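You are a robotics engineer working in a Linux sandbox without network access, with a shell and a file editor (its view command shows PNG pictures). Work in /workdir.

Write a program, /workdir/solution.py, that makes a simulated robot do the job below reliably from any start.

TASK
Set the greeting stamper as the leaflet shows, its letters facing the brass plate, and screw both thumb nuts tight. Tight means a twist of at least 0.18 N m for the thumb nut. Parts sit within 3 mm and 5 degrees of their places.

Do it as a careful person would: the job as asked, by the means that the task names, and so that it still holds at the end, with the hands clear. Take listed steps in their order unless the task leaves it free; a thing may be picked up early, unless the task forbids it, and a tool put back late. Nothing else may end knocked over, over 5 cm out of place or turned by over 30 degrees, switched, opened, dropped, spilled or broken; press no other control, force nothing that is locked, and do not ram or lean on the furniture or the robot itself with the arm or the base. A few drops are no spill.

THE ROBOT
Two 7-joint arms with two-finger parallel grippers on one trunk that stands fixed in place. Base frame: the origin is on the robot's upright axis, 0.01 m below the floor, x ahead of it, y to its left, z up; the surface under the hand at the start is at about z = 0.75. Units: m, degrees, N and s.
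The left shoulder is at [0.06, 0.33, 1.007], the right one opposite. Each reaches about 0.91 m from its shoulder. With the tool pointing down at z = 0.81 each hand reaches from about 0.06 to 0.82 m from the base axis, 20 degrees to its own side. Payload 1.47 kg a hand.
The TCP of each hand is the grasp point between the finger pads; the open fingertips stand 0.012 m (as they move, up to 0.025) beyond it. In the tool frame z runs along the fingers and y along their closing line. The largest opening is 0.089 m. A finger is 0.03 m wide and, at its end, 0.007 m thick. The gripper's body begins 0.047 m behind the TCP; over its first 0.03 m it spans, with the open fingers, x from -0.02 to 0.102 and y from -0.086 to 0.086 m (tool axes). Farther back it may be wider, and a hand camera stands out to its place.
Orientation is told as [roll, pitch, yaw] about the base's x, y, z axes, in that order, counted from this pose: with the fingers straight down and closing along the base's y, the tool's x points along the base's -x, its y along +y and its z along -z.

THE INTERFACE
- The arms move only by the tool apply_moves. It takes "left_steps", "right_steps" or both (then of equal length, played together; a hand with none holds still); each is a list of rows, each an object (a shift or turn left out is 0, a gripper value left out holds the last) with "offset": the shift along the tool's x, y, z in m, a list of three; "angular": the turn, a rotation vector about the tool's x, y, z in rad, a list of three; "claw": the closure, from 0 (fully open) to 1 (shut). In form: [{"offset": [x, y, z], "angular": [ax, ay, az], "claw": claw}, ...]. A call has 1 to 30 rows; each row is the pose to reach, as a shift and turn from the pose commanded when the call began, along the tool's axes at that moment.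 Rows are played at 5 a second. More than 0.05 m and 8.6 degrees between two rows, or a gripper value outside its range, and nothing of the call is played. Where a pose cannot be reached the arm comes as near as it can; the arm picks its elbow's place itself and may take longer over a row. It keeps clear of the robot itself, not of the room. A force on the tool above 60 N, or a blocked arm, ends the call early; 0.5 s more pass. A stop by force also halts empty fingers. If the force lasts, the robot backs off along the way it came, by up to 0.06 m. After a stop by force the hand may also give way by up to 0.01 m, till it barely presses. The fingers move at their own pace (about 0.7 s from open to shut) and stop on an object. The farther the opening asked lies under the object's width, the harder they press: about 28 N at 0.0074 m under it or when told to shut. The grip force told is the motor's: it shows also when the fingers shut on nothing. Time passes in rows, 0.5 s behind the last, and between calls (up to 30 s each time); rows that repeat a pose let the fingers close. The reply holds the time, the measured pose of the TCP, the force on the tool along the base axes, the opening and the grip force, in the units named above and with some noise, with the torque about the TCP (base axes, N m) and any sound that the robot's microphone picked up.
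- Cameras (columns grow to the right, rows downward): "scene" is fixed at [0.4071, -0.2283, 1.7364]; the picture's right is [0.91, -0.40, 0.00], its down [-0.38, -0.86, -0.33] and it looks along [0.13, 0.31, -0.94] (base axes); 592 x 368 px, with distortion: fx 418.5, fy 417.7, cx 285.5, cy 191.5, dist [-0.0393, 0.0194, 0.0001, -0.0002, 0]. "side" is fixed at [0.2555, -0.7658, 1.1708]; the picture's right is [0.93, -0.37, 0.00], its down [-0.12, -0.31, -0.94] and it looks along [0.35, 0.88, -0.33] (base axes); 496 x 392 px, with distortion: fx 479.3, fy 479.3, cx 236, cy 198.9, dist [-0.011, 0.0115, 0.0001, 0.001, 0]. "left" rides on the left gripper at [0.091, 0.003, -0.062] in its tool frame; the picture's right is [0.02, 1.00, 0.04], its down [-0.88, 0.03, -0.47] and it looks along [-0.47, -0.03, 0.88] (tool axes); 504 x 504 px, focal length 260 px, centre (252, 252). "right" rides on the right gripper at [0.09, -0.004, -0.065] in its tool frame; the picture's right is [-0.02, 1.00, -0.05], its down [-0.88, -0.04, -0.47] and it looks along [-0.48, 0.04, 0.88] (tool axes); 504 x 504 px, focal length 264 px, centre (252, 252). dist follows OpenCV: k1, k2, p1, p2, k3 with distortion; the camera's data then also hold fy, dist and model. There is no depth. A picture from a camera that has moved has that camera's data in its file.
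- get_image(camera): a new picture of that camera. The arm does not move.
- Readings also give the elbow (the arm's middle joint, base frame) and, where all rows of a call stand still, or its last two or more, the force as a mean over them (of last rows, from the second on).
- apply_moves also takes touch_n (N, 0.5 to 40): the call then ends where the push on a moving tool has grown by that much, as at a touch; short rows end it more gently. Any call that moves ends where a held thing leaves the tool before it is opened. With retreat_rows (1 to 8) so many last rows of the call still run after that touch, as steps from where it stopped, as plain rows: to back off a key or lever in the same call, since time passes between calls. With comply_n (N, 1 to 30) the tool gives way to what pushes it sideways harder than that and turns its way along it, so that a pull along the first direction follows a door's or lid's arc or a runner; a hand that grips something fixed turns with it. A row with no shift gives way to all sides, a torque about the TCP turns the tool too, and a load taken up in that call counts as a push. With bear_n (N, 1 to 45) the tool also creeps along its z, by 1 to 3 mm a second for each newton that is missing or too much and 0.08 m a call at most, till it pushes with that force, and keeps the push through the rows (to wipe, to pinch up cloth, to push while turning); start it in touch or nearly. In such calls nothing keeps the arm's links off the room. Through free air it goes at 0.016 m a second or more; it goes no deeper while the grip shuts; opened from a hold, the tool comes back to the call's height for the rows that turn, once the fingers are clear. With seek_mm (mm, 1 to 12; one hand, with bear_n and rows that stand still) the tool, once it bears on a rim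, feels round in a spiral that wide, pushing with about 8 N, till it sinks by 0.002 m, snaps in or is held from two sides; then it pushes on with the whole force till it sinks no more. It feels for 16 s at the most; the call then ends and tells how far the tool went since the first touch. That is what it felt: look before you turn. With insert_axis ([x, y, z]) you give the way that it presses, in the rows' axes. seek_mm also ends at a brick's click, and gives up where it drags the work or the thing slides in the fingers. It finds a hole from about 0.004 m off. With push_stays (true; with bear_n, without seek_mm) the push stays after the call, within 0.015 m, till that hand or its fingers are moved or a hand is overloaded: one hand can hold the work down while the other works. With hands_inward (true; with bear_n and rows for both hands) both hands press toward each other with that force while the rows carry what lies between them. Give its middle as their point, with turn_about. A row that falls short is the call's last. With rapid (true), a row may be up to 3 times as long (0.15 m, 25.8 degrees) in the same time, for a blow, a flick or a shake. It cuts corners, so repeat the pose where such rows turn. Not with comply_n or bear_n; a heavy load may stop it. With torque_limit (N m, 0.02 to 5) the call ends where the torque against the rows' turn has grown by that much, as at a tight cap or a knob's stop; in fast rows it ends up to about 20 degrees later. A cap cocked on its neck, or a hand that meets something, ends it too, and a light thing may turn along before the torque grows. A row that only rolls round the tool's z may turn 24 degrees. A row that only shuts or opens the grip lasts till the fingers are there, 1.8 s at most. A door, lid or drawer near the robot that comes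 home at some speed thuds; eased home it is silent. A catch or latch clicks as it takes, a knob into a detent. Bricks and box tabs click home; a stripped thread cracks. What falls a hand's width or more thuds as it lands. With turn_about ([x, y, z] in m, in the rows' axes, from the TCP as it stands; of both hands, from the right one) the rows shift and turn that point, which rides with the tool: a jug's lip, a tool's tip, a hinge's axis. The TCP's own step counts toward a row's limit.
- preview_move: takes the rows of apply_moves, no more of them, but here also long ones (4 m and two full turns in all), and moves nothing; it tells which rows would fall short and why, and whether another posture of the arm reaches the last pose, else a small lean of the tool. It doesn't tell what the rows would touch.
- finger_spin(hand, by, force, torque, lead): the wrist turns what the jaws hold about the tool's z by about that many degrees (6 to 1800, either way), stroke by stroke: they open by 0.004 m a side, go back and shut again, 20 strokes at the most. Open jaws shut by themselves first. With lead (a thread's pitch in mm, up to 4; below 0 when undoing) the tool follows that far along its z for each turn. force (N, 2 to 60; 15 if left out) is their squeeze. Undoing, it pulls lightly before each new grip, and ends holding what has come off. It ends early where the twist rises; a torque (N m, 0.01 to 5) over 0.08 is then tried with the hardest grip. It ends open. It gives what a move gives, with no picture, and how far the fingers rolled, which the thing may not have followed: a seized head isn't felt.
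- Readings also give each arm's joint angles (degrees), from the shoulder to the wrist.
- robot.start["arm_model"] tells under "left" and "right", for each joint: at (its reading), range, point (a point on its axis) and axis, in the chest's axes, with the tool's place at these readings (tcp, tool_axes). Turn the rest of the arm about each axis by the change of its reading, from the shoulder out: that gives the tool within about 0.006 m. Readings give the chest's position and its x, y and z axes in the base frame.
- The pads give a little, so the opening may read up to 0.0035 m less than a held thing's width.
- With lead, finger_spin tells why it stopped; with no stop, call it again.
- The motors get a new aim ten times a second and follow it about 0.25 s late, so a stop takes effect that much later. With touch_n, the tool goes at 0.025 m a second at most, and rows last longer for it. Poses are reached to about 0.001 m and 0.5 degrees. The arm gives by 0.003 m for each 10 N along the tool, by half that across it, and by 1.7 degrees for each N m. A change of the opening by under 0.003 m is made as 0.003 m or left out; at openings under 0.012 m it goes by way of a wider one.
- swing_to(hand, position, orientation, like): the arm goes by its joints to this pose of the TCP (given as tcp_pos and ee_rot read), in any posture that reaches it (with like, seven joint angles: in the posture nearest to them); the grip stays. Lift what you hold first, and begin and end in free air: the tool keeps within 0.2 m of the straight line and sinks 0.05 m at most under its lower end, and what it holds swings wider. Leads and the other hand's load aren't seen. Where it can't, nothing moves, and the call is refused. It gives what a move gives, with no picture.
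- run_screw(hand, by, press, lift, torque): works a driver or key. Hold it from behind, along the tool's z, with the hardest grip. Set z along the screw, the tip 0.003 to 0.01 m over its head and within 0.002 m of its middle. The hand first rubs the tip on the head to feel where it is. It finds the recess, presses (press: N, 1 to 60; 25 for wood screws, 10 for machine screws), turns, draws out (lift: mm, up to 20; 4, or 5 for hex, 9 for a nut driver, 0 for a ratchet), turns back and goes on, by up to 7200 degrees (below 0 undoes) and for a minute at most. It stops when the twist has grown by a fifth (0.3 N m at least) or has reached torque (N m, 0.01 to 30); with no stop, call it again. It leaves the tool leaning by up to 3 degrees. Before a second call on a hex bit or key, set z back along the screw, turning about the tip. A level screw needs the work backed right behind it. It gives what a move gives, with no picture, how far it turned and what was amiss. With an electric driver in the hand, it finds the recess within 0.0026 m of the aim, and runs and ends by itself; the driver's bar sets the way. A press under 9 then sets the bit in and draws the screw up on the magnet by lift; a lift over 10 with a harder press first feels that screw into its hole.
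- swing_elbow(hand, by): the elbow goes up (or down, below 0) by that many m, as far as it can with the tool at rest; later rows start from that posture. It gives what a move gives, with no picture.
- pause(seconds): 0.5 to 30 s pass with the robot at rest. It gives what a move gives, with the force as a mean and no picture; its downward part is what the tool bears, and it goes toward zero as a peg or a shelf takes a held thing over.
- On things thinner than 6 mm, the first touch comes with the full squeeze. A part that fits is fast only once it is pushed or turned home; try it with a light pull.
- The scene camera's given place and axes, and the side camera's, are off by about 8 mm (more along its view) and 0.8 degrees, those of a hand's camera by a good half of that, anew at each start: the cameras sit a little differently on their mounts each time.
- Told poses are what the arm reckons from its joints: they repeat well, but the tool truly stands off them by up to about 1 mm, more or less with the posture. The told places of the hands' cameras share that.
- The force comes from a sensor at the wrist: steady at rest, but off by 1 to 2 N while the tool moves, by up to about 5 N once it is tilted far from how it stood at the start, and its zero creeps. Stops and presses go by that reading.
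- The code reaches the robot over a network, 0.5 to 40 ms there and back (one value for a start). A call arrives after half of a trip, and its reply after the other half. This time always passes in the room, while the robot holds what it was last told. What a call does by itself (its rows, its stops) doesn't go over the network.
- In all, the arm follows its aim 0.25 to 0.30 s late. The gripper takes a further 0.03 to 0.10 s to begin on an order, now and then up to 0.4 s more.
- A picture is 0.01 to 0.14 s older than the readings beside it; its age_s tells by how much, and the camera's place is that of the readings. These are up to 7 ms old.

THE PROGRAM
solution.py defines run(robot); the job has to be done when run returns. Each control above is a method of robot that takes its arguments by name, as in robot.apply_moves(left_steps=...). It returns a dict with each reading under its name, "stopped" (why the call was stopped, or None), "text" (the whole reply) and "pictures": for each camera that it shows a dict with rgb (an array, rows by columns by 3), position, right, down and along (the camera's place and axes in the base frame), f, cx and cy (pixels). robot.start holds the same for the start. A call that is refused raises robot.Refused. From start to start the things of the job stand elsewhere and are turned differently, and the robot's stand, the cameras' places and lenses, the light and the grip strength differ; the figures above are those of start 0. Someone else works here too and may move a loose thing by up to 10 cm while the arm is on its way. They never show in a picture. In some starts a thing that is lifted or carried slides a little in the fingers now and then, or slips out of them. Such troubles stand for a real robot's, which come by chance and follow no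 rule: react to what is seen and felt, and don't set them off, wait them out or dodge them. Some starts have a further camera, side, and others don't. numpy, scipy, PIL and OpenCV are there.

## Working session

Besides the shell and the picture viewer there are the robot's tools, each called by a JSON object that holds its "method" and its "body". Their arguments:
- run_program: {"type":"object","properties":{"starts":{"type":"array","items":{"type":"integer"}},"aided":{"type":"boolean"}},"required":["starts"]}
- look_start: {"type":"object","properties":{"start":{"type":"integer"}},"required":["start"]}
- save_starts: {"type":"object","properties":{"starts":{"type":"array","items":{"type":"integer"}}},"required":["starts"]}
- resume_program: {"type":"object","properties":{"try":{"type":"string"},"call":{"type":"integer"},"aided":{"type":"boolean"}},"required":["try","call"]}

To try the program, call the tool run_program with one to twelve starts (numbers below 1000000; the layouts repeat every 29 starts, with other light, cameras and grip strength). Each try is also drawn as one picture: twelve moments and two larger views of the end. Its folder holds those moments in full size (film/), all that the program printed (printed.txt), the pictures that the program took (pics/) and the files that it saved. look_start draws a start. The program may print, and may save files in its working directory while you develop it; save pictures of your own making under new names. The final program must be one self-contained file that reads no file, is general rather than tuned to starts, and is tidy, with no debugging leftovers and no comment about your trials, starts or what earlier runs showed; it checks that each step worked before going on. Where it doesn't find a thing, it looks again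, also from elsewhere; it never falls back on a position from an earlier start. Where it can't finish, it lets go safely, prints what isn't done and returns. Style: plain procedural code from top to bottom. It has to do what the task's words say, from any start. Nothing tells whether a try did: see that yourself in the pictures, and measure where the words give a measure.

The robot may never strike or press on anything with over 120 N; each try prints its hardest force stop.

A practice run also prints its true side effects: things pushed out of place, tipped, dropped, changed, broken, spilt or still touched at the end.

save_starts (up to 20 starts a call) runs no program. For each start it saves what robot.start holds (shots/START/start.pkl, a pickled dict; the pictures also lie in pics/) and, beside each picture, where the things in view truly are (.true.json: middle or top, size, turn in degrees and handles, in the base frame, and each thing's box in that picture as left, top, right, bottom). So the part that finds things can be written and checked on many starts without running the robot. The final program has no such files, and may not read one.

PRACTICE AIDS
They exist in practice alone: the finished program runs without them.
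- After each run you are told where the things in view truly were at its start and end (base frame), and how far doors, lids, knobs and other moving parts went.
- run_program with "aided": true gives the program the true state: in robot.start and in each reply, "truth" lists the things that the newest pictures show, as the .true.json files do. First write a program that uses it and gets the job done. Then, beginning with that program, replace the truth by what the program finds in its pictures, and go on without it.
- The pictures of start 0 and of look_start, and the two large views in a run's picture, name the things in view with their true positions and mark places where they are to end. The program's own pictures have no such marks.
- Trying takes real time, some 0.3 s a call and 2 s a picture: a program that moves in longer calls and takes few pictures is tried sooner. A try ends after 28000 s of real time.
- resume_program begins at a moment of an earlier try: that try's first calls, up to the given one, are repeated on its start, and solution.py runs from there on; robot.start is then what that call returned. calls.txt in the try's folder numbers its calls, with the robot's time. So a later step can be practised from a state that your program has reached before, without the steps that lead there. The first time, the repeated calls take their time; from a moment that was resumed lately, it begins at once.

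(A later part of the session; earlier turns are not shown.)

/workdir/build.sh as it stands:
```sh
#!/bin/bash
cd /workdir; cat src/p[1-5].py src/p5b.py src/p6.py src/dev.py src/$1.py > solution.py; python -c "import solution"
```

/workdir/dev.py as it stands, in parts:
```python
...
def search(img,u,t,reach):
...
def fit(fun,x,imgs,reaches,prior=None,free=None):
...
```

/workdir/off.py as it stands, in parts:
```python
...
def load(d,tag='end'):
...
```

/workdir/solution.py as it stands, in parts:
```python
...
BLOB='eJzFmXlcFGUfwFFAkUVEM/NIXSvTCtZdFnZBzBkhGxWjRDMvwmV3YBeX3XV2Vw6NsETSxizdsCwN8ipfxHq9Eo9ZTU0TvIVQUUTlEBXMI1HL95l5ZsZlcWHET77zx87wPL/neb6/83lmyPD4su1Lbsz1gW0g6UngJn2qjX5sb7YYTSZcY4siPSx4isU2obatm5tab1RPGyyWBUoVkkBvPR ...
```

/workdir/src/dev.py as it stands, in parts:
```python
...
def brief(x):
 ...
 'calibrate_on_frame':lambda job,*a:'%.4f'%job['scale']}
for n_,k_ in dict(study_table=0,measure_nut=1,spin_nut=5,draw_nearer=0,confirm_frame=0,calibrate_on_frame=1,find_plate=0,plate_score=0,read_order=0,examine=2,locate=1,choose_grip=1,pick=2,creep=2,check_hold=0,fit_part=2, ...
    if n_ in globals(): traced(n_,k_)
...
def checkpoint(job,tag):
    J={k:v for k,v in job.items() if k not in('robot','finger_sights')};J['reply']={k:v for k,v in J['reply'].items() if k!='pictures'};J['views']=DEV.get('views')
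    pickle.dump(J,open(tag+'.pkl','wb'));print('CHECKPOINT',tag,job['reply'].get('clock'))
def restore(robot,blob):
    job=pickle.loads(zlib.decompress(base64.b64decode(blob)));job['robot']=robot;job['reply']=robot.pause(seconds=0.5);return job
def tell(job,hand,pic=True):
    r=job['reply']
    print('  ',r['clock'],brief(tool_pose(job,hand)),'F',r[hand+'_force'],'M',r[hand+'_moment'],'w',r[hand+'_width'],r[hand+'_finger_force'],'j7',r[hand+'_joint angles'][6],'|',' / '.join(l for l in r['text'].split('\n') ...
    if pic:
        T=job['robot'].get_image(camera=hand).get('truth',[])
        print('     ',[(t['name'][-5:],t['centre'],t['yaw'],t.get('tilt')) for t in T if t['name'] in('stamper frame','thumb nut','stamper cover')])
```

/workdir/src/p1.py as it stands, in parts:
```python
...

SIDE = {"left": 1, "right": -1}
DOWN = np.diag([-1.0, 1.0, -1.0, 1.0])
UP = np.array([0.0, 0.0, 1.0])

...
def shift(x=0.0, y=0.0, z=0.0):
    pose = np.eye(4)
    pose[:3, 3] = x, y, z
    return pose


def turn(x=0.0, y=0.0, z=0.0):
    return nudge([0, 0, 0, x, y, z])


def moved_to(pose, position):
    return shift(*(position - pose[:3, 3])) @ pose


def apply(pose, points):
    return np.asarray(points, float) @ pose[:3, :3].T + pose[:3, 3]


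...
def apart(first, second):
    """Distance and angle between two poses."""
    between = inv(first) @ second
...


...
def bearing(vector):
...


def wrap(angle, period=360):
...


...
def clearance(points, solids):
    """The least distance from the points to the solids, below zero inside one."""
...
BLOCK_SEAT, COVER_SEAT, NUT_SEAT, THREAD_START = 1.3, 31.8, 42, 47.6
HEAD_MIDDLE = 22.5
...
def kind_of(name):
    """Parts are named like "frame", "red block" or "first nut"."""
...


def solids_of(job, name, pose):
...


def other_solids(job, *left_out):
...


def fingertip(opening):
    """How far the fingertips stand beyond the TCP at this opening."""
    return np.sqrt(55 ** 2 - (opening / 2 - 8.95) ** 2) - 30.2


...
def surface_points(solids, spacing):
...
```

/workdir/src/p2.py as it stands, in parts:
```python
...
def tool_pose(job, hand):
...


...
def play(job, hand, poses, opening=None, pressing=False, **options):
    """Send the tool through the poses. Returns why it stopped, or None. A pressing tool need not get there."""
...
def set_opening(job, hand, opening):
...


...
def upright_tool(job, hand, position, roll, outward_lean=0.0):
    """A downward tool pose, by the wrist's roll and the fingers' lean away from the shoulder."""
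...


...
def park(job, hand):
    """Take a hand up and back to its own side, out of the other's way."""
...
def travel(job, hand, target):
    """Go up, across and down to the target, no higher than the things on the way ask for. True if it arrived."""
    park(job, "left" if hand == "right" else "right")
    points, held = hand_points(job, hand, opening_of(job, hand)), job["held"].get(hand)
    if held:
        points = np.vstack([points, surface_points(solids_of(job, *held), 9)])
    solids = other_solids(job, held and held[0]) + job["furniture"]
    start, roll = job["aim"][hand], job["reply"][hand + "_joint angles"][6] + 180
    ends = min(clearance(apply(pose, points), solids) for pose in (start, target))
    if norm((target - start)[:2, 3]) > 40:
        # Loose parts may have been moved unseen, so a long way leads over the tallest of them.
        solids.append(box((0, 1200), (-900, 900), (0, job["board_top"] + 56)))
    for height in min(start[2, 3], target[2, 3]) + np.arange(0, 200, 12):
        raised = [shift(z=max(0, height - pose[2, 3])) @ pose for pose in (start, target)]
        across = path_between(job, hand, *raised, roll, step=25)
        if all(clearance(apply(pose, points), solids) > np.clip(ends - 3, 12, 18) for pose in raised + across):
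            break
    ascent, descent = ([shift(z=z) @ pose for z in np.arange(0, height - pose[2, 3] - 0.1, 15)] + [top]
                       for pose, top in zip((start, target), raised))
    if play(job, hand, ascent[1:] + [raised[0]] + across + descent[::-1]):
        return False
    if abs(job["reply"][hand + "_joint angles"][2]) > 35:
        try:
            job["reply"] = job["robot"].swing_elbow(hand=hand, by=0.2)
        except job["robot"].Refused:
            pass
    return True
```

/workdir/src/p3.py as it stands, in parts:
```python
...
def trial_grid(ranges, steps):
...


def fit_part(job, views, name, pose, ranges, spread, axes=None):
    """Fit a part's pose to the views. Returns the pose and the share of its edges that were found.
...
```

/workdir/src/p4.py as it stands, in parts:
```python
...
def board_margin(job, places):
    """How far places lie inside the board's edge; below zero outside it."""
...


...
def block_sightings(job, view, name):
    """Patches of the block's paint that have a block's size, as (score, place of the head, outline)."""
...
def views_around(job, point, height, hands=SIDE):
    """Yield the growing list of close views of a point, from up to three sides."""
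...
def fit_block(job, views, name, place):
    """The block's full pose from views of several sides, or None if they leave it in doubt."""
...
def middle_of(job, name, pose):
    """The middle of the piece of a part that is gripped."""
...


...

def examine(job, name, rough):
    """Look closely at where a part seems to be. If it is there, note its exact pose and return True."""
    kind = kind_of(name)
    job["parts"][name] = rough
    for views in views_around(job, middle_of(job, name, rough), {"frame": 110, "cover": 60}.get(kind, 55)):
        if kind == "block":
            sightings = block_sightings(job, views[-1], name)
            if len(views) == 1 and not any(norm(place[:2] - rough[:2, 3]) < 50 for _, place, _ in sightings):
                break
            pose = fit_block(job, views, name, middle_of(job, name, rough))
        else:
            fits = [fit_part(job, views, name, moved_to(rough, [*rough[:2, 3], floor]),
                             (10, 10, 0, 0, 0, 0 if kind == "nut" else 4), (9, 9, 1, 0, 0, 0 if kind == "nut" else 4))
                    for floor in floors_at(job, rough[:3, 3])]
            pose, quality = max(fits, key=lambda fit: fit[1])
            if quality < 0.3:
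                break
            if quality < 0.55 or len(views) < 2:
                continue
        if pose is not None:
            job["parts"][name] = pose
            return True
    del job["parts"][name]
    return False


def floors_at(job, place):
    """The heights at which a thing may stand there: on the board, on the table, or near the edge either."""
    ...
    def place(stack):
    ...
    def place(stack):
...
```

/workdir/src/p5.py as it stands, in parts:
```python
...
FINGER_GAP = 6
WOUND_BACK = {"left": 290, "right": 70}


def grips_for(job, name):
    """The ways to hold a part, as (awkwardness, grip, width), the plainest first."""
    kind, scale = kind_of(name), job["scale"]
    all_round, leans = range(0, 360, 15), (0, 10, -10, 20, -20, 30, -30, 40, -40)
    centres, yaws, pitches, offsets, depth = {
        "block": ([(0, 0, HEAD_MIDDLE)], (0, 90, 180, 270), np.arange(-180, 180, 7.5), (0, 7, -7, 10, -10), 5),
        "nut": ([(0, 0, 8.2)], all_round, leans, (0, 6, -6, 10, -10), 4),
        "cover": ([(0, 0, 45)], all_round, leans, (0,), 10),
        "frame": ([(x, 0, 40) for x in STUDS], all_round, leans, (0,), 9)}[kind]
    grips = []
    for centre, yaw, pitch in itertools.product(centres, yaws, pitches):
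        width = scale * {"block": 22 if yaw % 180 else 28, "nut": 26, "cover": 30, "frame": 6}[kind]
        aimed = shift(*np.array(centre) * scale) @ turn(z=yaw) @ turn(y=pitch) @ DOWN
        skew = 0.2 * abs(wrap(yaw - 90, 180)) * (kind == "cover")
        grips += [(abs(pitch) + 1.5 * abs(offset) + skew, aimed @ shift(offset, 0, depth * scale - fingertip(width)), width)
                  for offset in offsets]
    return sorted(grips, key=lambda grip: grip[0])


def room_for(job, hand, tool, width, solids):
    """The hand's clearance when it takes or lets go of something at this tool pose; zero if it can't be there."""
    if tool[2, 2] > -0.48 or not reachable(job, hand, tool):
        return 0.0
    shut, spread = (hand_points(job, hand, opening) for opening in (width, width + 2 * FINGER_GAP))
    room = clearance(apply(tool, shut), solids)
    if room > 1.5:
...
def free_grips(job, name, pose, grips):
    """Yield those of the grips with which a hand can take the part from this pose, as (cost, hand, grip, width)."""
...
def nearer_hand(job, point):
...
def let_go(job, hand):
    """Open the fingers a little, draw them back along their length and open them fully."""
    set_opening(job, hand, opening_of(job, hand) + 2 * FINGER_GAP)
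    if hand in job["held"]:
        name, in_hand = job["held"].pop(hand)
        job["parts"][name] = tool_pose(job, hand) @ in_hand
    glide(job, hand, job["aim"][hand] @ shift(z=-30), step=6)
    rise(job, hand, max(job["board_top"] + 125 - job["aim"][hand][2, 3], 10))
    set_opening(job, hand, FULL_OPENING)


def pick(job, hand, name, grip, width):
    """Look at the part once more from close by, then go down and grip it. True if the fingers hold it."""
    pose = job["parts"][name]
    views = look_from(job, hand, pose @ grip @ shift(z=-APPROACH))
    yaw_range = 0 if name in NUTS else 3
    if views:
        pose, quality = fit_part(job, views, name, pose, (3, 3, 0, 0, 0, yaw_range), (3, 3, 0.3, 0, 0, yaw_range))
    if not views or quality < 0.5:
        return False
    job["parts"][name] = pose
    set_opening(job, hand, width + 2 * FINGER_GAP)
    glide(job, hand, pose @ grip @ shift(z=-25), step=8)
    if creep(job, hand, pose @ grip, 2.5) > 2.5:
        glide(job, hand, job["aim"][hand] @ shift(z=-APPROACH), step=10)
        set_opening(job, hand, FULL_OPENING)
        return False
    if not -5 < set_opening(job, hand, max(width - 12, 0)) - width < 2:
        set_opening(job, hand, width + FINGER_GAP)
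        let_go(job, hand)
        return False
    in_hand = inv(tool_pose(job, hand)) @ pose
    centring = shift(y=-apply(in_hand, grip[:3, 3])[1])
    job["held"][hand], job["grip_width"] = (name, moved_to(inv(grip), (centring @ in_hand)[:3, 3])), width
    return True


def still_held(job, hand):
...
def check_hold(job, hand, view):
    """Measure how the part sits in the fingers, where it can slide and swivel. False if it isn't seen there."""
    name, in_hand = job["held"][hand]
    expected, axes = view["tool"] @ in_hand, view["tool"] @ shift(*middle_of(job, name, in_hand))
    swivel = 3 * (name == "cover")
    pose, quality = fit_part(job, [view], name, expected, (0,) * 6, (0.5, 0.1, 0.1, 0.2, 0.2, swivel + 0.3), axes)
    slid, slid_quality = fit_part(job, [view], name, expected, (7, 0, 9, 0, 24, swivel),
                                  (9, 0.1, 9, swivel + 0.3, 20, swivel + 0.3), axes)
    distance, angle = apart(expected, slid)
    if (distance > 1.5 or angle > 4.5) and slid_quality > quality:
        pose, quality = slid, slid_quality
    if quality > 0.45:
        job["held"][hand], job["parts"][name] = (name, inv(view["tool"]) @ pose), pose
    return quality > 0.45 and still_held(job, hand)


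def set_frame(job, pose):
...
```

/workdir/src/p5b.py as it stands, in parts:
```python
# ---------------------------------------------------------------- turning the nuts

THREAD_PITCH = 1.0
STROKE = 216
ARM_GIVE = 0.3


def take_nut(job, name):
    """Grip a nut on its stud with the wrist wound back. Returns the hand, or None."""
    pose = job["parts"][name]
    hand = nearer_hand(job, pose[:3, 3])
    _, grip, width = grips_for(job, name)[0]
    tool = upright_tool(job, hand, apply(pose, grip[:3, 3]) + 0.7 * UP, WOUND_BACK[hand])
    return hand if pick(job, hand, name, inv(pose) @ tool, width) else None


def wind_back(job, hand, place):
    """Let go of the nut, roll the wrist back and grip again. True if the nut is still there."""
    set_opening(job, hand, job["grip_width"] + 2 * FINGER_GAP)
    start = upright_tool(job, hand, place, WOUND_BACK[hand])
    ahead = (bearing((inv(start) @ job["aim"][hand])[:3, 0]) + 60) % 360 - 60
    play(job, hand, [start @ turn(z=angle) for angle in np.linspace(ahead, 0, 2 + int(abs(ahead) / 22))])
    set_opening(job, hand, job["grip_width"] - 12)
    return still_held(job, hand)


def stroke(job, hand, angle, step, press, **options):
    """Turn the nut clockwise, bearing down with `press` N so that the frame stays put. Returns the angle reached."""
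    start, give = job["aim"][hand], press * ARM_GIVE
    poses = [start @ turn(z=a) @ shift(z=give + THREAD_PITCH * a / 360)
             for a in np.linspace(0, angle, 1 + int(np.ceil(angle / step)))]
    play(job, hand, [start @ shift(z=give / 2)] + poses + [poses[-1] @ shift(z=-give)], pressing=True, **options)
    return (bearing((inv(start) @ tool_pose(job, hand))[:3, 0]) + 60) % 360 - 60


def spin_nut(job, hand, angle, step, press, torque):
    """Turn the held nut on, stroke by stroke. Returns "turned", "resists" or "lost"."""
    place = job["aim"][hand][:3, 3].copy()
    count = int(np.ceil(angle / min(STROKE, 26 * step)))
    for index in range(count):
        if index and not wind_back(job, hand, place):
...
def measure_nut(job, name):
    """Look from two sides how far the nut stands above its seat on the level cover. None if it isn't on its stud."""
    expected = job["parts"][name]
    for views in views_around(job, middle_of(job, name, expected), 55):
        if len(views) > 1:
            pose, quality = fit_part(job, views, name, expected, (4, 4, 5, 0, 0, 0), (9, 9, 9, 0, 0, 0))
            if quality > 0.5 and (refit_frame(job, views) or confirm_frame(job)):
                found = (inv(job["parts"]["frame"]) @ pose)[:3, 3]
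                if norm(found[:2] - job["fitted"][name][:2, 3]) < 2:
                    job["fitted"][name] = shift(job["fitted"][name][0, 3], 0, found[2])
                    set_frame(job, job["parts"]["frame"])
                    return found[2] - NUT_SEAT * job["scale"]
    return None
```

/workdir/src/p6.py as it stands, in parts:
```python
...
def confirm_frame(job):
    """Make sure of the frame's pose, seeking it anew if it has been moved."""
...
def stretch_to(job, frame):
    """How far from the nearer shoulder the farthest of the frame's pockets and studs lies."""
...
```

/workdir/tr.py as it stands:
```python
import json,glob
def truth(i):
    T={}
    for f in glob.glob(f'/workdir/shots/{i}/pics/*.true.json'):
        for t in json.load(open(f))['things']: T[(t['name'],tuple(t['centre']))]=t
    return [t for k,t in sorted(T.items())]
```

```bash
cd /workdir && python - <<'E'
from tr import truth
import numpy as np
for i in range(8,29):
    T=truth(i)
    f=([t for t in T if t['name']=='stamper frame']+[dict(centre=[],yaw=None)])[0];b=([t for t in T if 'board' in t['name'] and 'stamper' in t['name']]+[dict(centre=[],yaw=None,size=[])])[0]
    print(i,f['centre'][:2],f['yaw'],'board',b['centre'][:2],b['yaw'],[ (t['name'][:12],t['centre'][:2]) for t in T if 'centre' in t and not any(k in t['name'] for k in('stamper','block','nut'))])
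E
python - <<'E'
import pickle
s=pickle.load(open('/workdir/shots/7/start.pkl','rb'))
import numpy as np
m=s['arm_model']['left']
for k in m: print(k,m[k])
E
ls /workdir/v | head -80
```

```text
8 [0.621, 0.031] 76.0 board [0.665, -0.018] -95.0 [('painted t-sh', [0.666, 0.554])]
9 [0.642, 0.117] -61.0 board [0.683, 0.126] -81.0 []
10 [0.673, -0.045] -29.0 board [0.678, 0.056] -83.0 []
11 [0.589, 0.104] -84.0 board [0.634, 0.095] -84.0 []
12 [0.664, 0.066] 71.0 board [0.692, -0.005] -90.0 []
13 [0.603, -0.024] 73.0 board [0.629, 0.0] -96.0 []
14 [0.653, 0.111] 97.0 board [0.66, 0.065] -87.0 []
15 [0.596, -0.113] -95.0 board [0.627, -0.1] -91.0 []
16 [0.59, 0.154] 112.0 board [0.645, 0.158] -90.0 []
17 [0.643, -0.04] -93.0 board [0.673, -0.021] -95.0 []
18 [0.616, 0.14] 90.0 board [0.636, 0.115] -83.0 []
19 [0.641, -0.092] -85.0 board [0.675, -0.072] -99.0 []
20 [0.584, 0.105] -81.0 board [0.627, 0.083] -91.0 []
21 [0.651, -0.065] -102.0 board [0.673, -0.095] -93.0 []
22 [0.709, 0.191] 86.0 board [0.665, 0.129] -94.0 [('painted t-sh', [0.66, 0.701])]
23 [0.579, 0.135] -70.0 board [0.619, 0.116] -89.0 []
24 [0.681, 0.095] -35.0 board [0.699, 0.008] -95.0 []
25 [0.641, -0.005] -75.0 board [0.662, 0.004] -94.0 []
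26 [0.637, 0.137] -55.0 board [0.694, 0.112] -78.0 [('painted t-sh', [0.533, 0.661])]
27 [0.694, 0.046] -105.0 board [] None []
28 [0.636, 0.026] -64.0 board [0.65, 0.025] -85.0 []
at [24.65, -1.41, 8.07, 106.03, 0.19, 75.33, -147.3]
range [[-175.0, 175.0], [-116.0, 118.0], [-175.0, 175.0], [-3.0, 181.0], [-175.0, 175.0], [-95.0, 178.0], [-175.0, 175.0]]
point [[0.06, 0.33, 0.0], [0.06, 0.33, 0.0], [0.0534, 0.333, 0.2929], [0.0976, 0.3046, 0.2942], [0.3929, 0.1149, 0.2827], [0.3929, 0.1149, 0.2827], [0.4569, 0.0739, 0.1857]]
axis [[0.0, 0.0, -1.0], [0.4171, 0.9088, 0.0], [0.0224, -0.0103, -0.9997], [0.5406, 0.8413, 0.0035], [-0.8145, 0.5223, 0.2526], [0.5399, 0.8417, 0.0002], [-0.0007, 0.0003, 1.0]]
slides [False, False, False, False, False, False, False]
tcp [0.457, 0.0738, 0.0359]
tool_axes [[-1.0, -0.0004, -0.0007], [-0.0004, 1.0, -0.0003], [0.0007, -0.0003, -1.0]]
a.png
```

```bash
cd /workdir && python - <<'E'
import re
def sub(f,a,b,n=1):
    s=open('src/'+f).read()
    assert s.count(a)>=1,(f,a)
    if n==1: assert s.count(a)==1,(f,a,s.count(a))
    open('src/'+f,'w').write(s.replace(a,b))
open('ed.py','w').write('''def sub(f,a,b,n=1):
    s=open('/workdir/src/'+f).read()
    assert s.count(a)>=1,(f,a)
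    if n==1: assert s.count(a)==1,(f,a,s.count(a))
    open('/workdir/src/'+f,'w').write(s.replace(a,b))
def fn(f,name,text):
    """replace a whole top-level function"""
    import re
    s=open('/workdir/src/'+f).read()
    a=s.index('\\ndef '+name+'(')+1
    m=re.search(r'\\n\\n\\n(?=\\S|$)',s[a:]);b=a+m.end()
    open('/workdir/src/'+f,'w').write(s[:a]+(text.strip('\\n')+'\\n\\n\\n' if text else '')+s[b:])
''')
from ed import *
sub('p1.py','''def fingertip(opening):''','''def put(job, name, pose):
    """Note a part's pose. What is fitted to the frame goes with it."""
    job["parts"][name] = pose
    if name == "frame":
        job["parts"].update({other: pose @ seat for other, seat in job["fitted"].items()})


def fingertip(opening):''')
sub('p1.py','SIDE = {"left": 1, "right": -1}\n','SIDE = {"left": 1, "right": -1}\nOTHER = {"left": "right", "right": "left"}\n')
fn('p5.py','set_frame','')
for f in ('p5.py','p6.py'): sub(f,'set_frame(job, ','put(job, "frame", ',0)
sub('p5.py','job["parts"][name] = tool_pose(job, hand) @ in_hand','put(job, name, tool_pose(job, hand) @ in_hand)')
sub('p5.py','    job["parts"][name] = pose\n    set_opening','    put(job, name, pose)\n    set_opening')
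sub('p5.py','if (distance > 1.5 or angle > 4.5) and slid_quality > quality:','if slid_quality > quality + (0 if distance > 2.5 or angle > 4.5 else 0.12):')
sub('p2.py','''    park(job, "left" if hand == "right" else "right")
''','''    if OTHER[hand] not in job["held"]:
        park(job, OTHER[hand])
''')
sub('p5.py','WOUND_BACK = {"left": 290, "right": 70}','WOUND_BACK = {"left": 320, "right": 170}')
fn('p5.py','grips_for','''
def grips_for(job, name):
    """The ways to hold a loose part, as (awkwardness, grip, width), the plainest first."""
    kind, scale = kind_of(name), job["scale"]
    all_round, leans = range(0, 360, 15), (0, 10, -10, 20, -20, 30, -30, 40, -40)
    height, yaws, pitches, offsets, depth = {
        "block": (HEAD_MIDDLE, (0, 90, 180, 270), np.arange(-180, 180, 7.5), (0, 7, -7, 10, -10), 5),
        "nut": (8.2, all_round, leans, (0, 6, -6, 10, -10), 4),
        "cover": (45, all_round, leans, (0,), 10)}[kind]
    grips = []
    for yaw, pitch, offset in itertools.product(yaws, pitches, offsets):
        width = scale * {"block": 22 if yaw % 180 else 28, "nut": 26, "cover": 30}[kind]
        aimed = shift(z=height * scale) @ turn(z=yaw) @ turn(y=pitch) @ DOWN
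        awkwardness = abs(pitch) + 1.5 * abs(offset) + 0.2 * abs(wrap(yaw - 90, 180)) * (kind == "cover")
        grips.append((awkwardness, aimed @ shift(offset, 0, depth * scale - fingertip(width)), width))
    return sorted(grips, key=lambda grip: grip[0])


def frame_grip(job, yaw, along, pitch):
    """A way to hold the frame across its base, as (awkwardness, grip, width)."""
    width = 46 * job["scale"]
    tips = shift(along * job["scale"], 0, 4 + 16 * np.sin(np.radians(abs(pitch))))
    grip = turn(z=yaw) @ tips @ turn(y=pitch) @ DOWN @ shift(z=-fingertip(width))
    return 0.3 * abs(pitch) + 0.1 * abs(along), grip, width
''')
open('src/p5b.py','w').write('''# ---------------------------------------------------------------- turning the nuts
# Twists are in N m. The frame is so light that it would turn along, so the other hand holds it.

THREAD_PITCH = 1.0
STROKE, FAST_STEP, SLOW_STEP = 150, 19, 6
BEAR_DOWN = 1.5
SNUG, TIGHT, TIGHTEN_TO = 0.06, 0.18, 0.26


def rolled_from(job, hand, start):
    """How far the tool has turned clockwise from this pose."""
    return (bearing((inv(start) @ job["aim"][hand])[:3, 0]) + 60) % 360 - 60


def stroke(job, hand, start, goal, **options):
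    """Turn the held nut on, following its thread, to this angle from the start pose. Returns why it stopped, or None."""
    angle = rolled_from(job, hand, start)
    angles = np.r_[np.linspace(angle, goal, 3 + int((goal - angle) / FAST_STEP)), [goal] * 3]
    poses = [start @ turn(z=a) @ shift(z=BEAR_DOWN + THREAD_PITCH * a / 360) for a in angles]
    return play(job, hand, poses, pressing=True, **options)


def wind_back(job, hand, start):
    """Let go of the nut, roll back to the start pose and grip again. Returns the twist read with nothing held."""
    play(job, hand, [job["aim"][hand] @ shift(z=-BEAR_DOWN)] * 2, job["grip_width"] + 2 * FINGER_GAP)
    play(job, hand, [start @ turn(z=a) for a in np.linspace(rolled_from(job, hand, start), 0, 8)] + [start] * 3)
    idle = job["reply"][hand + "_moment"][2]
    set_opening(job, hand, job["grip_width"] - 12)
    return idle


def spin_nut(job, hand, name, turns, torque):
    """Screw the held nut on until it bears this twist, by so many turns at the most. Returns the twist it bore."""
    start, seat = job["aim"][hand], job["fitted"][name]
    idle, twists, slowly = wind_back(job, hand, start), [0.0], True
    while max(twists) < torque and still_held(job, hand) and np.sum(np.array(twists) > SNUG) < 40:
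        angle = rolled_from(job, hand, start)
        goal = min(STROKE, 360 * turns)
        if angle > goal - SLOW_STEP / 2:
            turns -= angle / 360
            sunk = min(THREAD_PITCH * angle / 360, seat[2, 3] - NUT_SEAT * job["scale"])
            start, seat = shift(z=-sunk) @ start, shift(z=-sunk) @ seat
            if 360 * turns < SLOW_STEP:
                break
            idle = wind_back(job, hand, start)
        elif not slowly:
            slowly = bool(stroke(job, hand, start, goal, torque_limit=0.08))
            slowly |= job["reply"][hand + "_moment"][2] - idle > 0.05
        elif stroke(job, hand, start, angle + SLOW_STEP):
            break
        else:
            twists.append(job["reply"][hand + "_moment"][2] - idle)
            slowly = twists[-1] > 0.05 or max(twists) > 0.1
    job["fitted"][name] = seat
    return max(twists)


def screw_down(job, name, turns, torque):
    """Hold the frame's far end with one hand and screw the nut on with the other. Returns the twist it bore, or None."""
    hand = nearer_hand(job, job["parts"][name][:3, 3])
    far_end = frame_grip(job, 180 * (job["fitted"][name][0, 3] > 0), 76, 45)
    if not pick(job, OTHER[hand], "frame", *far_end[1:]):
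        return None
    pose, (_, grip, width), twist = job["parts"][name], grips_for(job, name)[0], None
    tool = upright_tool(job, hand, apply(pose, grip[:3, 3]) + UP, WOUND_BACK[hand])
    if pick(job, hand, name, inv(pose) @ tool, width):
        twist = spin_nut(job, hand, name, turns, torque)
        let_go(job, hand)
    park(job, hand)
    let_go(job, OTHER[hand])
    return twist


''')
fn('p6.py','draw_nearer','''
def slide_frame(job, target):
    """Grip the frame's base and slide it to the target, or part of the way. True if it is found there afterwards."""
    frame = job["parts"]["frame"]
    grips = [frame_grip(job, *way) for way in itertools.product((0, 180), range(-76, 77, 38), range(-45, 46, 15))]
    options = sorted(free_grips(job, "frame", frame, grips), key=lambda option: option[0])
    solids = other_solids(job, "frame", *job["fitted"]) + job["furniture"]
    way, swing = (target - frame)[:3, 3], bearing((inv(frame) @ target)[:3, 0])
    count = 2 + int(max(norm(way) / 3, abs(swing) / 2))
    route = [shift(*way * t) @ frame @ turn(z=swing * t) for t in np.linspace(0, 1, count)]
    for length, (_, hand, grip, width) in itertools.product((count, count // 2 + 1, count // 4 + 1), options):
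        if all(room_for(job, hand, pose @ grip, width, solids) for pose in route[length - 1::-4]):
            if pick(job, hand, "frame", grip, width):
                lifted = shift(z=1) @ job["aim"][hand] @ inv(frame @ grip)
                poses = [lifted @ pose @ grip for pose in route[:length]]
                play(job, hand, poses + [shift(z=-1) @ poses[-1]], touch_n=15)
                let_go(job, hand)
            break
    return confirm_frame(job)


def draw_nearer(job):
    """If the hands can't work upright all over the frame, slide it nearer along a free way."""
    for _ in range(4):
        frame = job["parts"]["frame"]
        if stretch_to(job, frame) < 702:
            return True
        outline, solids = surface_points(solids_of(job, "frame", frame)[:1], 9), other_solids(job, "frame", *job["fitted"])
        ways = sorted(trial_grid((160, 160, 0), (8, 8, 1)),
                      key=lambda way: norm(way) + 3 * max(stretch_to(job, shift(*way) @ frame), 688))
        way = next((way for way in ways if board_margin(job, outline + way).min() > 0
                    and all(clearance(outline + way * t, solids) > 12 * t for t in (1, 0.6, 0.3))), None)
        if way is None or not slide_frame(job, shift(*way) @ frame):
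            return False
    return stretch_to(job, job["parts"]["frame"]) < 702


def centre_frame(job):
    """Slide the frame to lie crosswise before the robot, so that each hand has one end to itself."""
    for _ in range(5):
        frame = job["parts"]["frame"]
        places = [shift(x, 0, frame[2, 3]) @ turn(z=np.copysign(90, frame[1, 0])) for x in range(600, 700, 5)]
        target = max(places, key=lambda pose: min(board_margin(job, apply(pose, [(-100, 0, 0), (100, 0, 0)])).min(), 50))
        distance, angle = apart(frame, target)
        if distance < 20 and angle < 10:
            return True
        if not slide_frame(job, target):
            return False
    return False
''')
fn('p4.py','examine','''
def examine(job, name, rough):
    """Look closely at where a part seems to be. If it is there, note its exact pose and return True."""
    kind, known = kind_of(name), dict(job["parts"])
    put(job, name, rough)
    for views in views_around(job, middle_of(job, name, rough), {"frame": 110, "cover": 60}.get(kind, 55)):
        if kind == "block":
            sightings = block_sightings(job, views[-1], name)
            if len(views) == 1 and not any(norm(place[:2] - rough[:2, 3]) < 50 for _, place, _ in sightings):
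                break
            pose = fit_block(job, views, name, middle_of(job, name, rough))
        else:
            fits = [fit_part(job, views, name, moved_to(rough, [*rough[:2, 3], floor]),
                             (10, 10, 0, 0, 0, 0 if kind == "nut" else 4), (9, 9, 1, 0, 0, 0 if kind == "nut" else 4))
                    for floor in floors_at(job, rough[:3, 3])]
            pose, quality = max(fits, key=lambda fit: fit[1])
            if quality < 0.3:
                break
            if quality < 0.55 or len(views) < 2:
                continue
        if pose is not None:
            put(job, name, pose)
            return True
    job["parts"] = known
    return False
''')
sub('dev.py','measure_nut=1,spin_nut=5,','spin_nut=4,screw_down=3,slide_frame=1,centre_frame=0,stroke=0,wind_back=0,')
sub('dev.py',"EXTRA={","EXTRA={'stroke':lambda job,hand,s,g:'%.0f '%g+brief(tool_pose(job,hand))+str(job['reply'][hand+'_force'])+str(job['reply'][hand+'_moment']),\n ")
E
cat > src/x3.py <<'E'
def run(robot):
    job=restore(robot,BLOB);s=job['scale'];hand='right'
    try:
        assert centre_frame(job)
        checkpoint(job,'centred');tell(job,hand)
        screw_down(job,'first nut',3,TIGHTEN_TO)
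        checkpoint(job,'one')
        screw_down(job,'second nut',3,0.9)
        for h in SIDE: park(job,h)
    finally: checkpoint(job,'end')
E
python mkres.py runs/018_start7/end.pkl x3
```

```text
(no output)
```

{"method": "resume_program", "body": {"try": "018_start7", "call": 655, "aided": true}}

```text
start 7: the program ran to its end; ended at 1475 s after 147 calls; force stops 0; side effects: none; picture: runs/021_start7/film.png
truly, at the start (base frame, m): stamper frame middle [0.673, -0.124, 0.779], turned 87.0 degrees; red type block middle [0.512, -0.239, 0.769], turned -118.0 degrees; purple type block middle [0.582, 0.062, 0.769], turned 144.0 degrees; blue type block middle [0.495, -0.163, 0.764], turned 81.0 degrees; orange type block middle [0.498, -0.317, 0.769], turned 125.0 degrees; green type block middle [0.676, 0.062, 0.769], turned -153.0 degrees; stamper cover middle [0.768, -0.14, 0.783], turned -92.0 degrees; thumb nut middle [0.669, -0.277, 0.76], turned 121.0 degrees; thumb nut middle [0.705, -0.472, 0.76], turned -112.0 degrees; stamper parts board middle [0.67, -0.198, 0.75], turned -100.0 degrees
truly, at the end (base frame, m): stamper frame middle [0.621, -0.001, 0.779], turned 89.0 degrees; red type block middle [0.621, -0.051, 0.771], turned 89.0 degrees; purple type block middle [0.621, -0.026, 0.771], turned 89.0 degrees; blue type block middle [0.621, -0.001, 0.771], turned 89.0 degrees; orange type block middle [0.621, 0.024, 0.771], turned 89.0 degrees; green type block middle [0.621, 0.049, 0.771], turned 89.0 degrees; stamper cover middle [0.621, -0.001, 0.816], turned 90.0 degrees; thumb nut middle [0.62, -0.083, 0.804], turned -9.0 degrees; thumb nut middle [0.622, 0.081, 0.804], turned -66.0 degrees; painted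 t-shirt middle [0.73, 0.371, 0.779], its own corners (two of the hem, then the upper outer ends) [[0.809, 0.361, 0.749], [0.736, 0.366, 0.749], [0.7, 0.476, 0.749], [0.77, 0.285, 0.749]], the middle of its top edge [0.652, 0.408, 0.753], 20% lying open; stamper parts board middle [0.67, -0.198, 0.75], turned -100.0 degrees
troke  -> None  102 <622.0 80.8 826.1 v-0.0,0.0 y-165.4>[0.0, -3.2, 0.9][0.31, -0.08, 0.27]
1410   stroke  -> None  108 <621.7 81.5 826.2 v-0.0,0.3 y-171.3>[1.1, -1.0, 0.8][0.14, -0.21, 0.39]
1412   stroke  -> None  114 <621.2 80.6 825.8 v0.1,0.3 y-177.4>[-0.7, -1.0, 1.0][-0.02, -0.08, 0.18]
1414   stroke  -> None  120 <622.0 80.9 825.9 v0.0,0.3 y176.1>[-0.2, -1.9, 0.5][0.34, -0.13, 0.16]
1416   stroke  -> None  126 <622.1 81.0 825.9 v0.1,0.3 y170.4>[-0.6, -0.8, 1.1][0.15, -0.12, 0.34]
1418   stroke  -> None  132 <622.1 81.1 825.9 v0.2,0.3 y164.5>[0.0, -0.8, 0.4][0.28, -0.09, 0.21]
1419   stroke  -> None  138 <622.1 81.3 825.9 v0.1,0.4 y158.3>[-0.7, -1.1, 0.4][0.29, -0.18, 0.2]
1421   stroke  -> None  144 <622.0 81.4 826.1 v0.1,0.0 y152.4>[-0.5, -0.8, 0.7][0.29, -0.17, 0.27]
1423   stroke  -> None  150 <622.1 81.7 826.1 v0.1,0.0 y146.5>[-0.7, 0.4, 1.2][-0.07, 0.0, 0.17]
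1428   wind_back  -> 0.01  
1430   stroke  -> None  6 <622.1 80.7 827.8 v-0.1,-0.0 y-69.6>[0.9, -0.7, 3.3][0.14, -0.24, 0.27]
1432   stroke  -> None  12 <622.1 80.8 827.6 v-0.0,0.1 y-75.5>[-0.5, -0.4, 4.5][0.16, -0.07, 0.33]
1434   stroke  -> None  18 <622.1 80.8 827.4 v-0.1,-0.1 y-81.4>[-0.6, -0.1, 4.2][0.12, -0.06, 0.28]
1435   stroke  -> None  24 <622.1 81.5 827.5 v0.1,0.1 y-87.4>[0.7, 1.3, 3.4][0.17, -0.16, 0.32]
1437   stroke  -> None  30 <622.0 81.0 827.2 v0.2,-0.1 y-93.5>[1.1, 0.8, 2.7][0.21, -0.22, 0.18]
1439   stroke  -> None  36 <622.0 81.2 827.0 v-0.1,-0.1 y-99.6>[0.6, -0.1, 3.2][0.18, -0.08, 0.3]
1441   stroke  -> None  42 <622.2 81.4 826.9 v0.0,0.1 y-105.4>[1.6, 0.4, 2.4][0.16, -0.29, 0.33]
1442   stroke  -> None  48 <621.6 80.6 826.8 v0.0,-0.2 y-111.4>[2.5, -0.6, 2.2][0.07, -0.34, 0.3]
1444   stroke  -> None  54 <621.3 80.3 826.8 v0.1,-0.0 y-117.5>[0.3, -1.2, 3.7][0.12, -0.11, 0.28]
1446   stroke  -> None  60 <621.5 80.7 826.7 v-0.0,-0.2 y-123.4>[0.0, -0.1, 4.3][0.19, 0.0, 0.36]
1448   stroke  -> None  66 <622.0 80.8 826.5 v-0.0,0.0 y-129.5>[0.3, -1.7, 2.9][0.01, -0.29, 0.3]
1450   stroke  -> None  72 <621.8 81.0 826.5 v-0.0,-0.1 y-135.5>[1.1, -1.4, 0.8][0.04, -0.26, 0.23]
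1451   stroke  -> None  78 <621.8 81.3 826.4 v-0.0,0.0 y-141.6>[0.3, -1.4, 0.9][0.15, -0.1, 0.25]
1453   stroke  -> None  84 <621.7 81.2 826.5 v-0.0,-0.1 y-147.4>[2.0, -1.6, 0.8][0.07, -0.09, 0.3]
1455   stroke  -> None  90 <621.8 81.0 826.5 v-0.0,-0.1 y-153.5>[0.1, -1.0, 0.8][0.08, -0.15, 0.38]
1455  spin_nut left second nut 3 0.90 -> 0.38  
1472 screw_down second nut 3 0.90 -> 0.38  
CHECKPOINT end 1475.3
```

```bash
cd /workdir && cat runs/021*/printed.txt | sed -e 's/  */ /g' -e 's/stroke -> None//' | cut -c1-150 | sed -n 1,82p
```

```text
1212 fit_part (view1) frame -> (<668.5 -134.3 752.9 ^0.0,-0.0 y72.6> 0.52) 
1217 creep right <644.8 -209.9 779.6 v0.0,-0.0 y-107.4> -> 0.63 <644.8 -209.5 780.1 v-0.3,-0.0 y-107.3>[-0.5, -0.1, -0.5]
1219 pick right frame -> True (frame <79.0 0.1 26.9 v-0.0,0.0 y180.0>) w48.1
1241 fit_part (view2) frame -> (<620.6 -0.6 753.1 ^-0.2,0.3 y89.7> 0.89) 
1241 confirm_frame -> True 
1241 slide_frame <620.0 0.0 752.9 ^-0.0,0.0 y90.0> -> True 
1241 centre_frame -> True 
CHECKPOINT centred 1241.4
 1241.4 <618.6 -0.7 882.4 v0.1,-0.1 y170.7> F [-0.4, 0.0, -0.6] M [0.02, -0.07, 0.0] w 0.0887 0.0 j7 40.0 | 
 [('frame', [0.621, -0.001, 0.779], 89.0, 0), ('cover', [0.621, -0.001, 0.816], 90.0, 0), ('b nut', [0.62, -0.083, 0.805], -103.0, 0), ('b nut', [0.62
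1252 fit_part (view3) frame -> (<620.8 -1.7 753.3 ^-0.2,0.3 y89.6> 0.81) 
1258 creep left <621.7 93.7 784.3 v-45.2,0.6 y89.7> -> 0.53 <621.2 93.8 784.2 v-45.2,0.7 y89.6>[-0.8, -0.7, 0.9]
1259 pick left frame -> True (frame <45.4 -0.2 89.9 v-0.0,-45.0 y0.0>) w48.1
1265 fit_part (view4) first nut -> (<619.4 -82.4 797.3 ^-0.2,0.3 y89.6> 0.77) 
1270 creep right <619.6 -82.3 827.3 v-0.0,0.0 y-146.2> -> 0.27 <619.8 -82.2 827.3 v0.2,-0.1 y-146.1>[-0.3, -0.1, -0.4]
1272 pick right first nut -> True (first nut <-0.5 0.1 29.9 v0.0,-0.4 y124.2>) w27.3
1277 wind_back -> -0.01 
1279  6 <619.9 -82.5 827.5 v-0.1,-0.0 y-152.2>[-2.2, -0.3, 3.2][0.07, 0.04, -0.01]
 STOP right stopped in row 8 (right hand): the torque grew by the amount asked; the commanded pose is now the measured one <619.6 -82.3 825.4 v0.0,-0.
1282 stroke -> stopped in row 8 (right hand): the torque grew by the amount asked; the commanded pose is 150 <620.0 -82.9 827.2 v0.0,0.1 y117.8>[-1.0,
1283  102 <620.1 -83.0 827.2 v0.1,0.2 y111.9>[-1.8, 0.0, 2.9][-0.02, -0.15, 0.0]
1286  150 <620.1 -82.9 827.1 v-0.0,0.1 y63.8>[-1.8, -0.3, 3.9][0.1, 0.2, 0.04]
1291 wind_back -> 0.00 
 STOP right stopped in row 4 (right hand): the torque grew by the amount asked; the commanded pose is now the measured one <619.6 -82.3 825.4 v0.0,-0.
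1292 stroke -> stopped in row 4 (right hand): the torque grew by the amount asked; the commanded pose is 150 <619.7 -82.7 827.4 v-0.1,-0.0 y-172.6>[-0
1294  32 <619.8 -82.6 827.4 v-0.1,-0.0 y-178.3>[-1.8, -1.0, 3.2][0.23, 0.04, 0.05]
 STOP right stopped in row 3 (right hand): the torque grew by the amount asked; the commanded pose is now the measured one <619.6 -82.3 825.4 v0.0,-0.
1295 stroke -> stopped in row 3 (right hand): the torque grew by the amount asked; the commanded pose is 150 <619.8 -82.6 827.4 v-0.1,-0.0 y-179.1>[0.
1297  39 <619.8 -82.5 827.3 v-0.1,-0.1 y175.0>[-1.9, -1.3, 2.9][0.21, -0.01, 0.07]
1299  45 <619.9 -82.5 827.3 v-0.1,-0.2 y169.1>[-2.2, -0.3, 2.8][-0.16, -0.08, -0.09]
 STOP right stopped in row 4 (right hand): the torque grew by the amount asked; the commanded pose is now the measured one <619.6 -82.3 825.4 v0.0,-0.
1300 stroke -> stopped in row 4 (right hand): the torque grew by the amount asked; the commanded pose is 150 <620.0 -82.5 827.3 v-0.2,-0.1 y154.5>[-0.
1302  65 <620.0 -82.5 827.2 v-0.2,-0.1 y148.7>[-2.0, -1.4, 3.3][0.02, 0.04, 0.08]
1304  71 <620.1 -82.4 827.2 v-0.3,-0.2 y142.7>[-1.7, -1.0, 2.6][0.01, -0.09, 0.17]
1306  77 <620.1 -82.4 827.2 v-0.4,-0.1 y136.9>[-1.3, -0.9, 2.9][-0.01, 0.04, 0.12]
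1307  83 <620.2 -82.3 827.1 v-0.4,-0.0 y130.6>[-1.4, -1.3, 3.2][-0.01, 0.08, 0.13]
1309  89 <620.3 -82.5 827.0 v-0.4,-0.1 y124.8>[-1.3, -0.7, 2.5][0.03, -0.14, 0.16]
1311  95 <620.2 -82.5 827.0 v-0.4,-0.0 y118.9>[-1.2, -1.1, 3.0][0.0, 0.08, 0.18]
1313  101 <620.1 -82.5 827.0 v-0.4,0.0 y113.0>[-1.7, -1.0, 3.1][0.02, 0.07, 0.22]
1314  107 <620.0 -82.5 826.9 v-0.4,-0.0 y106.9>[-1.1, -0.4, 2.5][-0.01, -0.07, 0.14]
1316  113 <619.9 -82.5 826.9 v-0.4,0.0 y101.0>[-1.6, -0.8, 2.8][0.02, -0.09, 0.23]
1318  119 <619.8 -82.4 826.8 v-0.4,-0.0 y94.8>[-1.0, -0.2, 2.1][-0.03, -0.18, 0.18]
1320  125 <619.7 -82.4 826.8 v-0.3,0.0 y88.7>[-1.2, -0.8, 2.3][0.05, 0.0, 0.26]
1320 spin_nut right first nut 3 0.26 -> 0.26 
1340 screw_down first nut 3 0.26 -> 0.26 
CHECKPOINT one 1339.8
1350 fit_part (view5) frame -> (<620.2 -1.0 753.6 ^-0.2,0.3 y89.9> 0.78) 
1356 creep right <620.2 -96.2 785.3 v44.8,0.2 y-90.2> -> 0.55 <620.0 -95.7 785.4 v44.7,0.4 y-90.1>[-0.7, -0.2, -0.6]
1357 pick right frame -> True (frame <44.9 0.4 89.4 v0.0,-45.0 y180.0>) w48.1
1366 fit_part (view6) second nut -> (<621.3 80.8 797.2 ^-0.2,0.3 y89.9> 0.85) 
1372 creep left <621.4 80.9 827.1 v-0.0,-0.0 y-64.0> -> 0.36 <621.7 81.0 826.9 v-0.2,-0.1 y-64.0>[-0.7, -0.8, 0.7]
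1373 pick left second nut -> True (second nut <0.0 -0.2 29.6 v0.3,-0.1 y-153.9>) w27.3
1378 wind_back -> 0.01 
1380  6 <621.9 80.7 826.9 v-0.2,-0.1 y-69.7>[-0.8, -1.0, 3.0][0.14, -0.16, 0.27]
1382  12 <622.1 80.9 826.8 v-0.1,0.2 y-75.2>[-1.2, -1.0, 4.0][0.11, -0.08, 0.38]
1384  18 <622.1 81.0 826.4 v-0.0,0.1 y-81.7>[-0.7, -0.8, 3.2][0.18, -0.17, 0.22]
1386  24 <621.9 81.7 826.5 v0.0,-0.1 y-87.5>[-0.3, -0.7, 3.8][0.12, -0.08, 0.25]
1387  30 <621.7 81.2 826.4 v0.1,-0.0 y-93.7>[1.7, -1.4, 2.7][0.17, -0.31, 0.21]
1389  36 <621.7 81.9 826.3 v0.2,-0.0 y-99.3>[0.2, -0.3, 4.1][0.06, -0.09, 0.23]
1391  42 <621.7 81.3 826.3 v0.2,-0.2 y-105.6>[0.1, -0.8, 0.5][0.13, -0.21, 0.31]
1393  48 <621.9 80.8 826.2 v0.2,-0.2 y-111.7>[-0.3, -0.5, 1.1][0.14, -0.07, 0.27]
1394  54 <622.4 81.6 826.2 v0.3,-0.0 y-117.5>[0.4, 1.2, 0.3][0.07, -0.37, 0.23]
1396  60 <622.0 80.9 826.2 v0.0,-0.1 y-123.6>[0.5, -0.8, 1.5][0.29, 0.09, 0.31]
1398  66 <621.7 81.5 826.3 v-0.0,0.0 y-129.4>[1.6, -1.3, 0.5][0.21, -0.07, 0.31]
1400  72 <621.5 81.1 826.3 v-0.0,0.0 y-135.5>[0.2, -1.0, 1.0][0.06, -0.25, 0.24]
1402  78 <621.9 81.1 826.3 v-0.0,-0.1 y-141.7>[0.6, -1.3, 0.7][0.12, -0.24, 0.18]
1403  84 <622.0 81.1 826.3 v0.1,0.1 y-147.5>[0.3, -1.4, 0.4][0.15, -0.14, 0.35]
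1405  90 <621.7 80.9 826.1 v0.0,-0.1 y-153.6>[0.4, -1.1, 0.7][0.12, -0.23, 0.22]
1407  96 <621.7 80.8 826.1 v0.0,-0.1 y-159.4>[-0.4, -1.2, 0.9][0.1, -0.17, 0.16]
1409  102 <622.0 80.8 826.1 v-0.0,0.0 y-165.4>[0.0, -3.2, 0.9][0.31, -0.08, 0.27]
1410  108 <621.7 81.5 826.2 v-0.0,0.3 y-171.3>[1.1, -1.0, 0.8][0.14, -0.21, 0.39]
1412  114 <621.2 80.6 825.8 v0.1,0.3 y-177.4>[-0.7, -1.0, 1.0][-0.02, -0.08, 0.18]
1414  120 <622.0 80.9 825.9 v0.0,0.3 y176.1>[-0.2, -1.9, 0.5][0.34, -0.13, 0.16]
1416  126 <622.1 81.0 825.9 v0.1,0.3 y170.4>[-0.6, -0.8, 1.1][0.15, -0.12, 0.34]
1418  132 <622.1 81.1 825.9 v0.2,0.3 y164.5>[0.0, -0.8, 0.4][0.28, -0.09, 0.21]
1419  138 <622.1 81.3 825.9 v0.1,0.4 y158.3>[-0.7, -1.1, 0.4][0.29, -0.18, 0.2]
1421  144 <622.0 81.4 826.1 v0.1,0.0 y152.4>[-0.5, -0.8, 0.7][0.29, -0.17, 0.27]
1423  150 <622.1 81.7 826.1 v0.1,0.0 y146.5>[-0.7, 0.4, 1.2][-0.07, 0.0, 0.17]
1428 wind_back -> 0.01 
1430  6 <622.1 80.7 827.8 v-0.1,-0.0 y-69.6>[0.9, -0.7, 3.3][0.14, -0.24, 0.27]
1432  12 <622.1 80.8 827.6 v-0.0,0.1 y-75.5>[-0.5, -0.4, 4.5][0.16, -0.07, 0.33]
1434  18 <622.1 80.8 827.4 v-0.1,-0.1 y-81.4>[-0.6, -0.1, 4.2][0.12, -0.06, 0.28]
```

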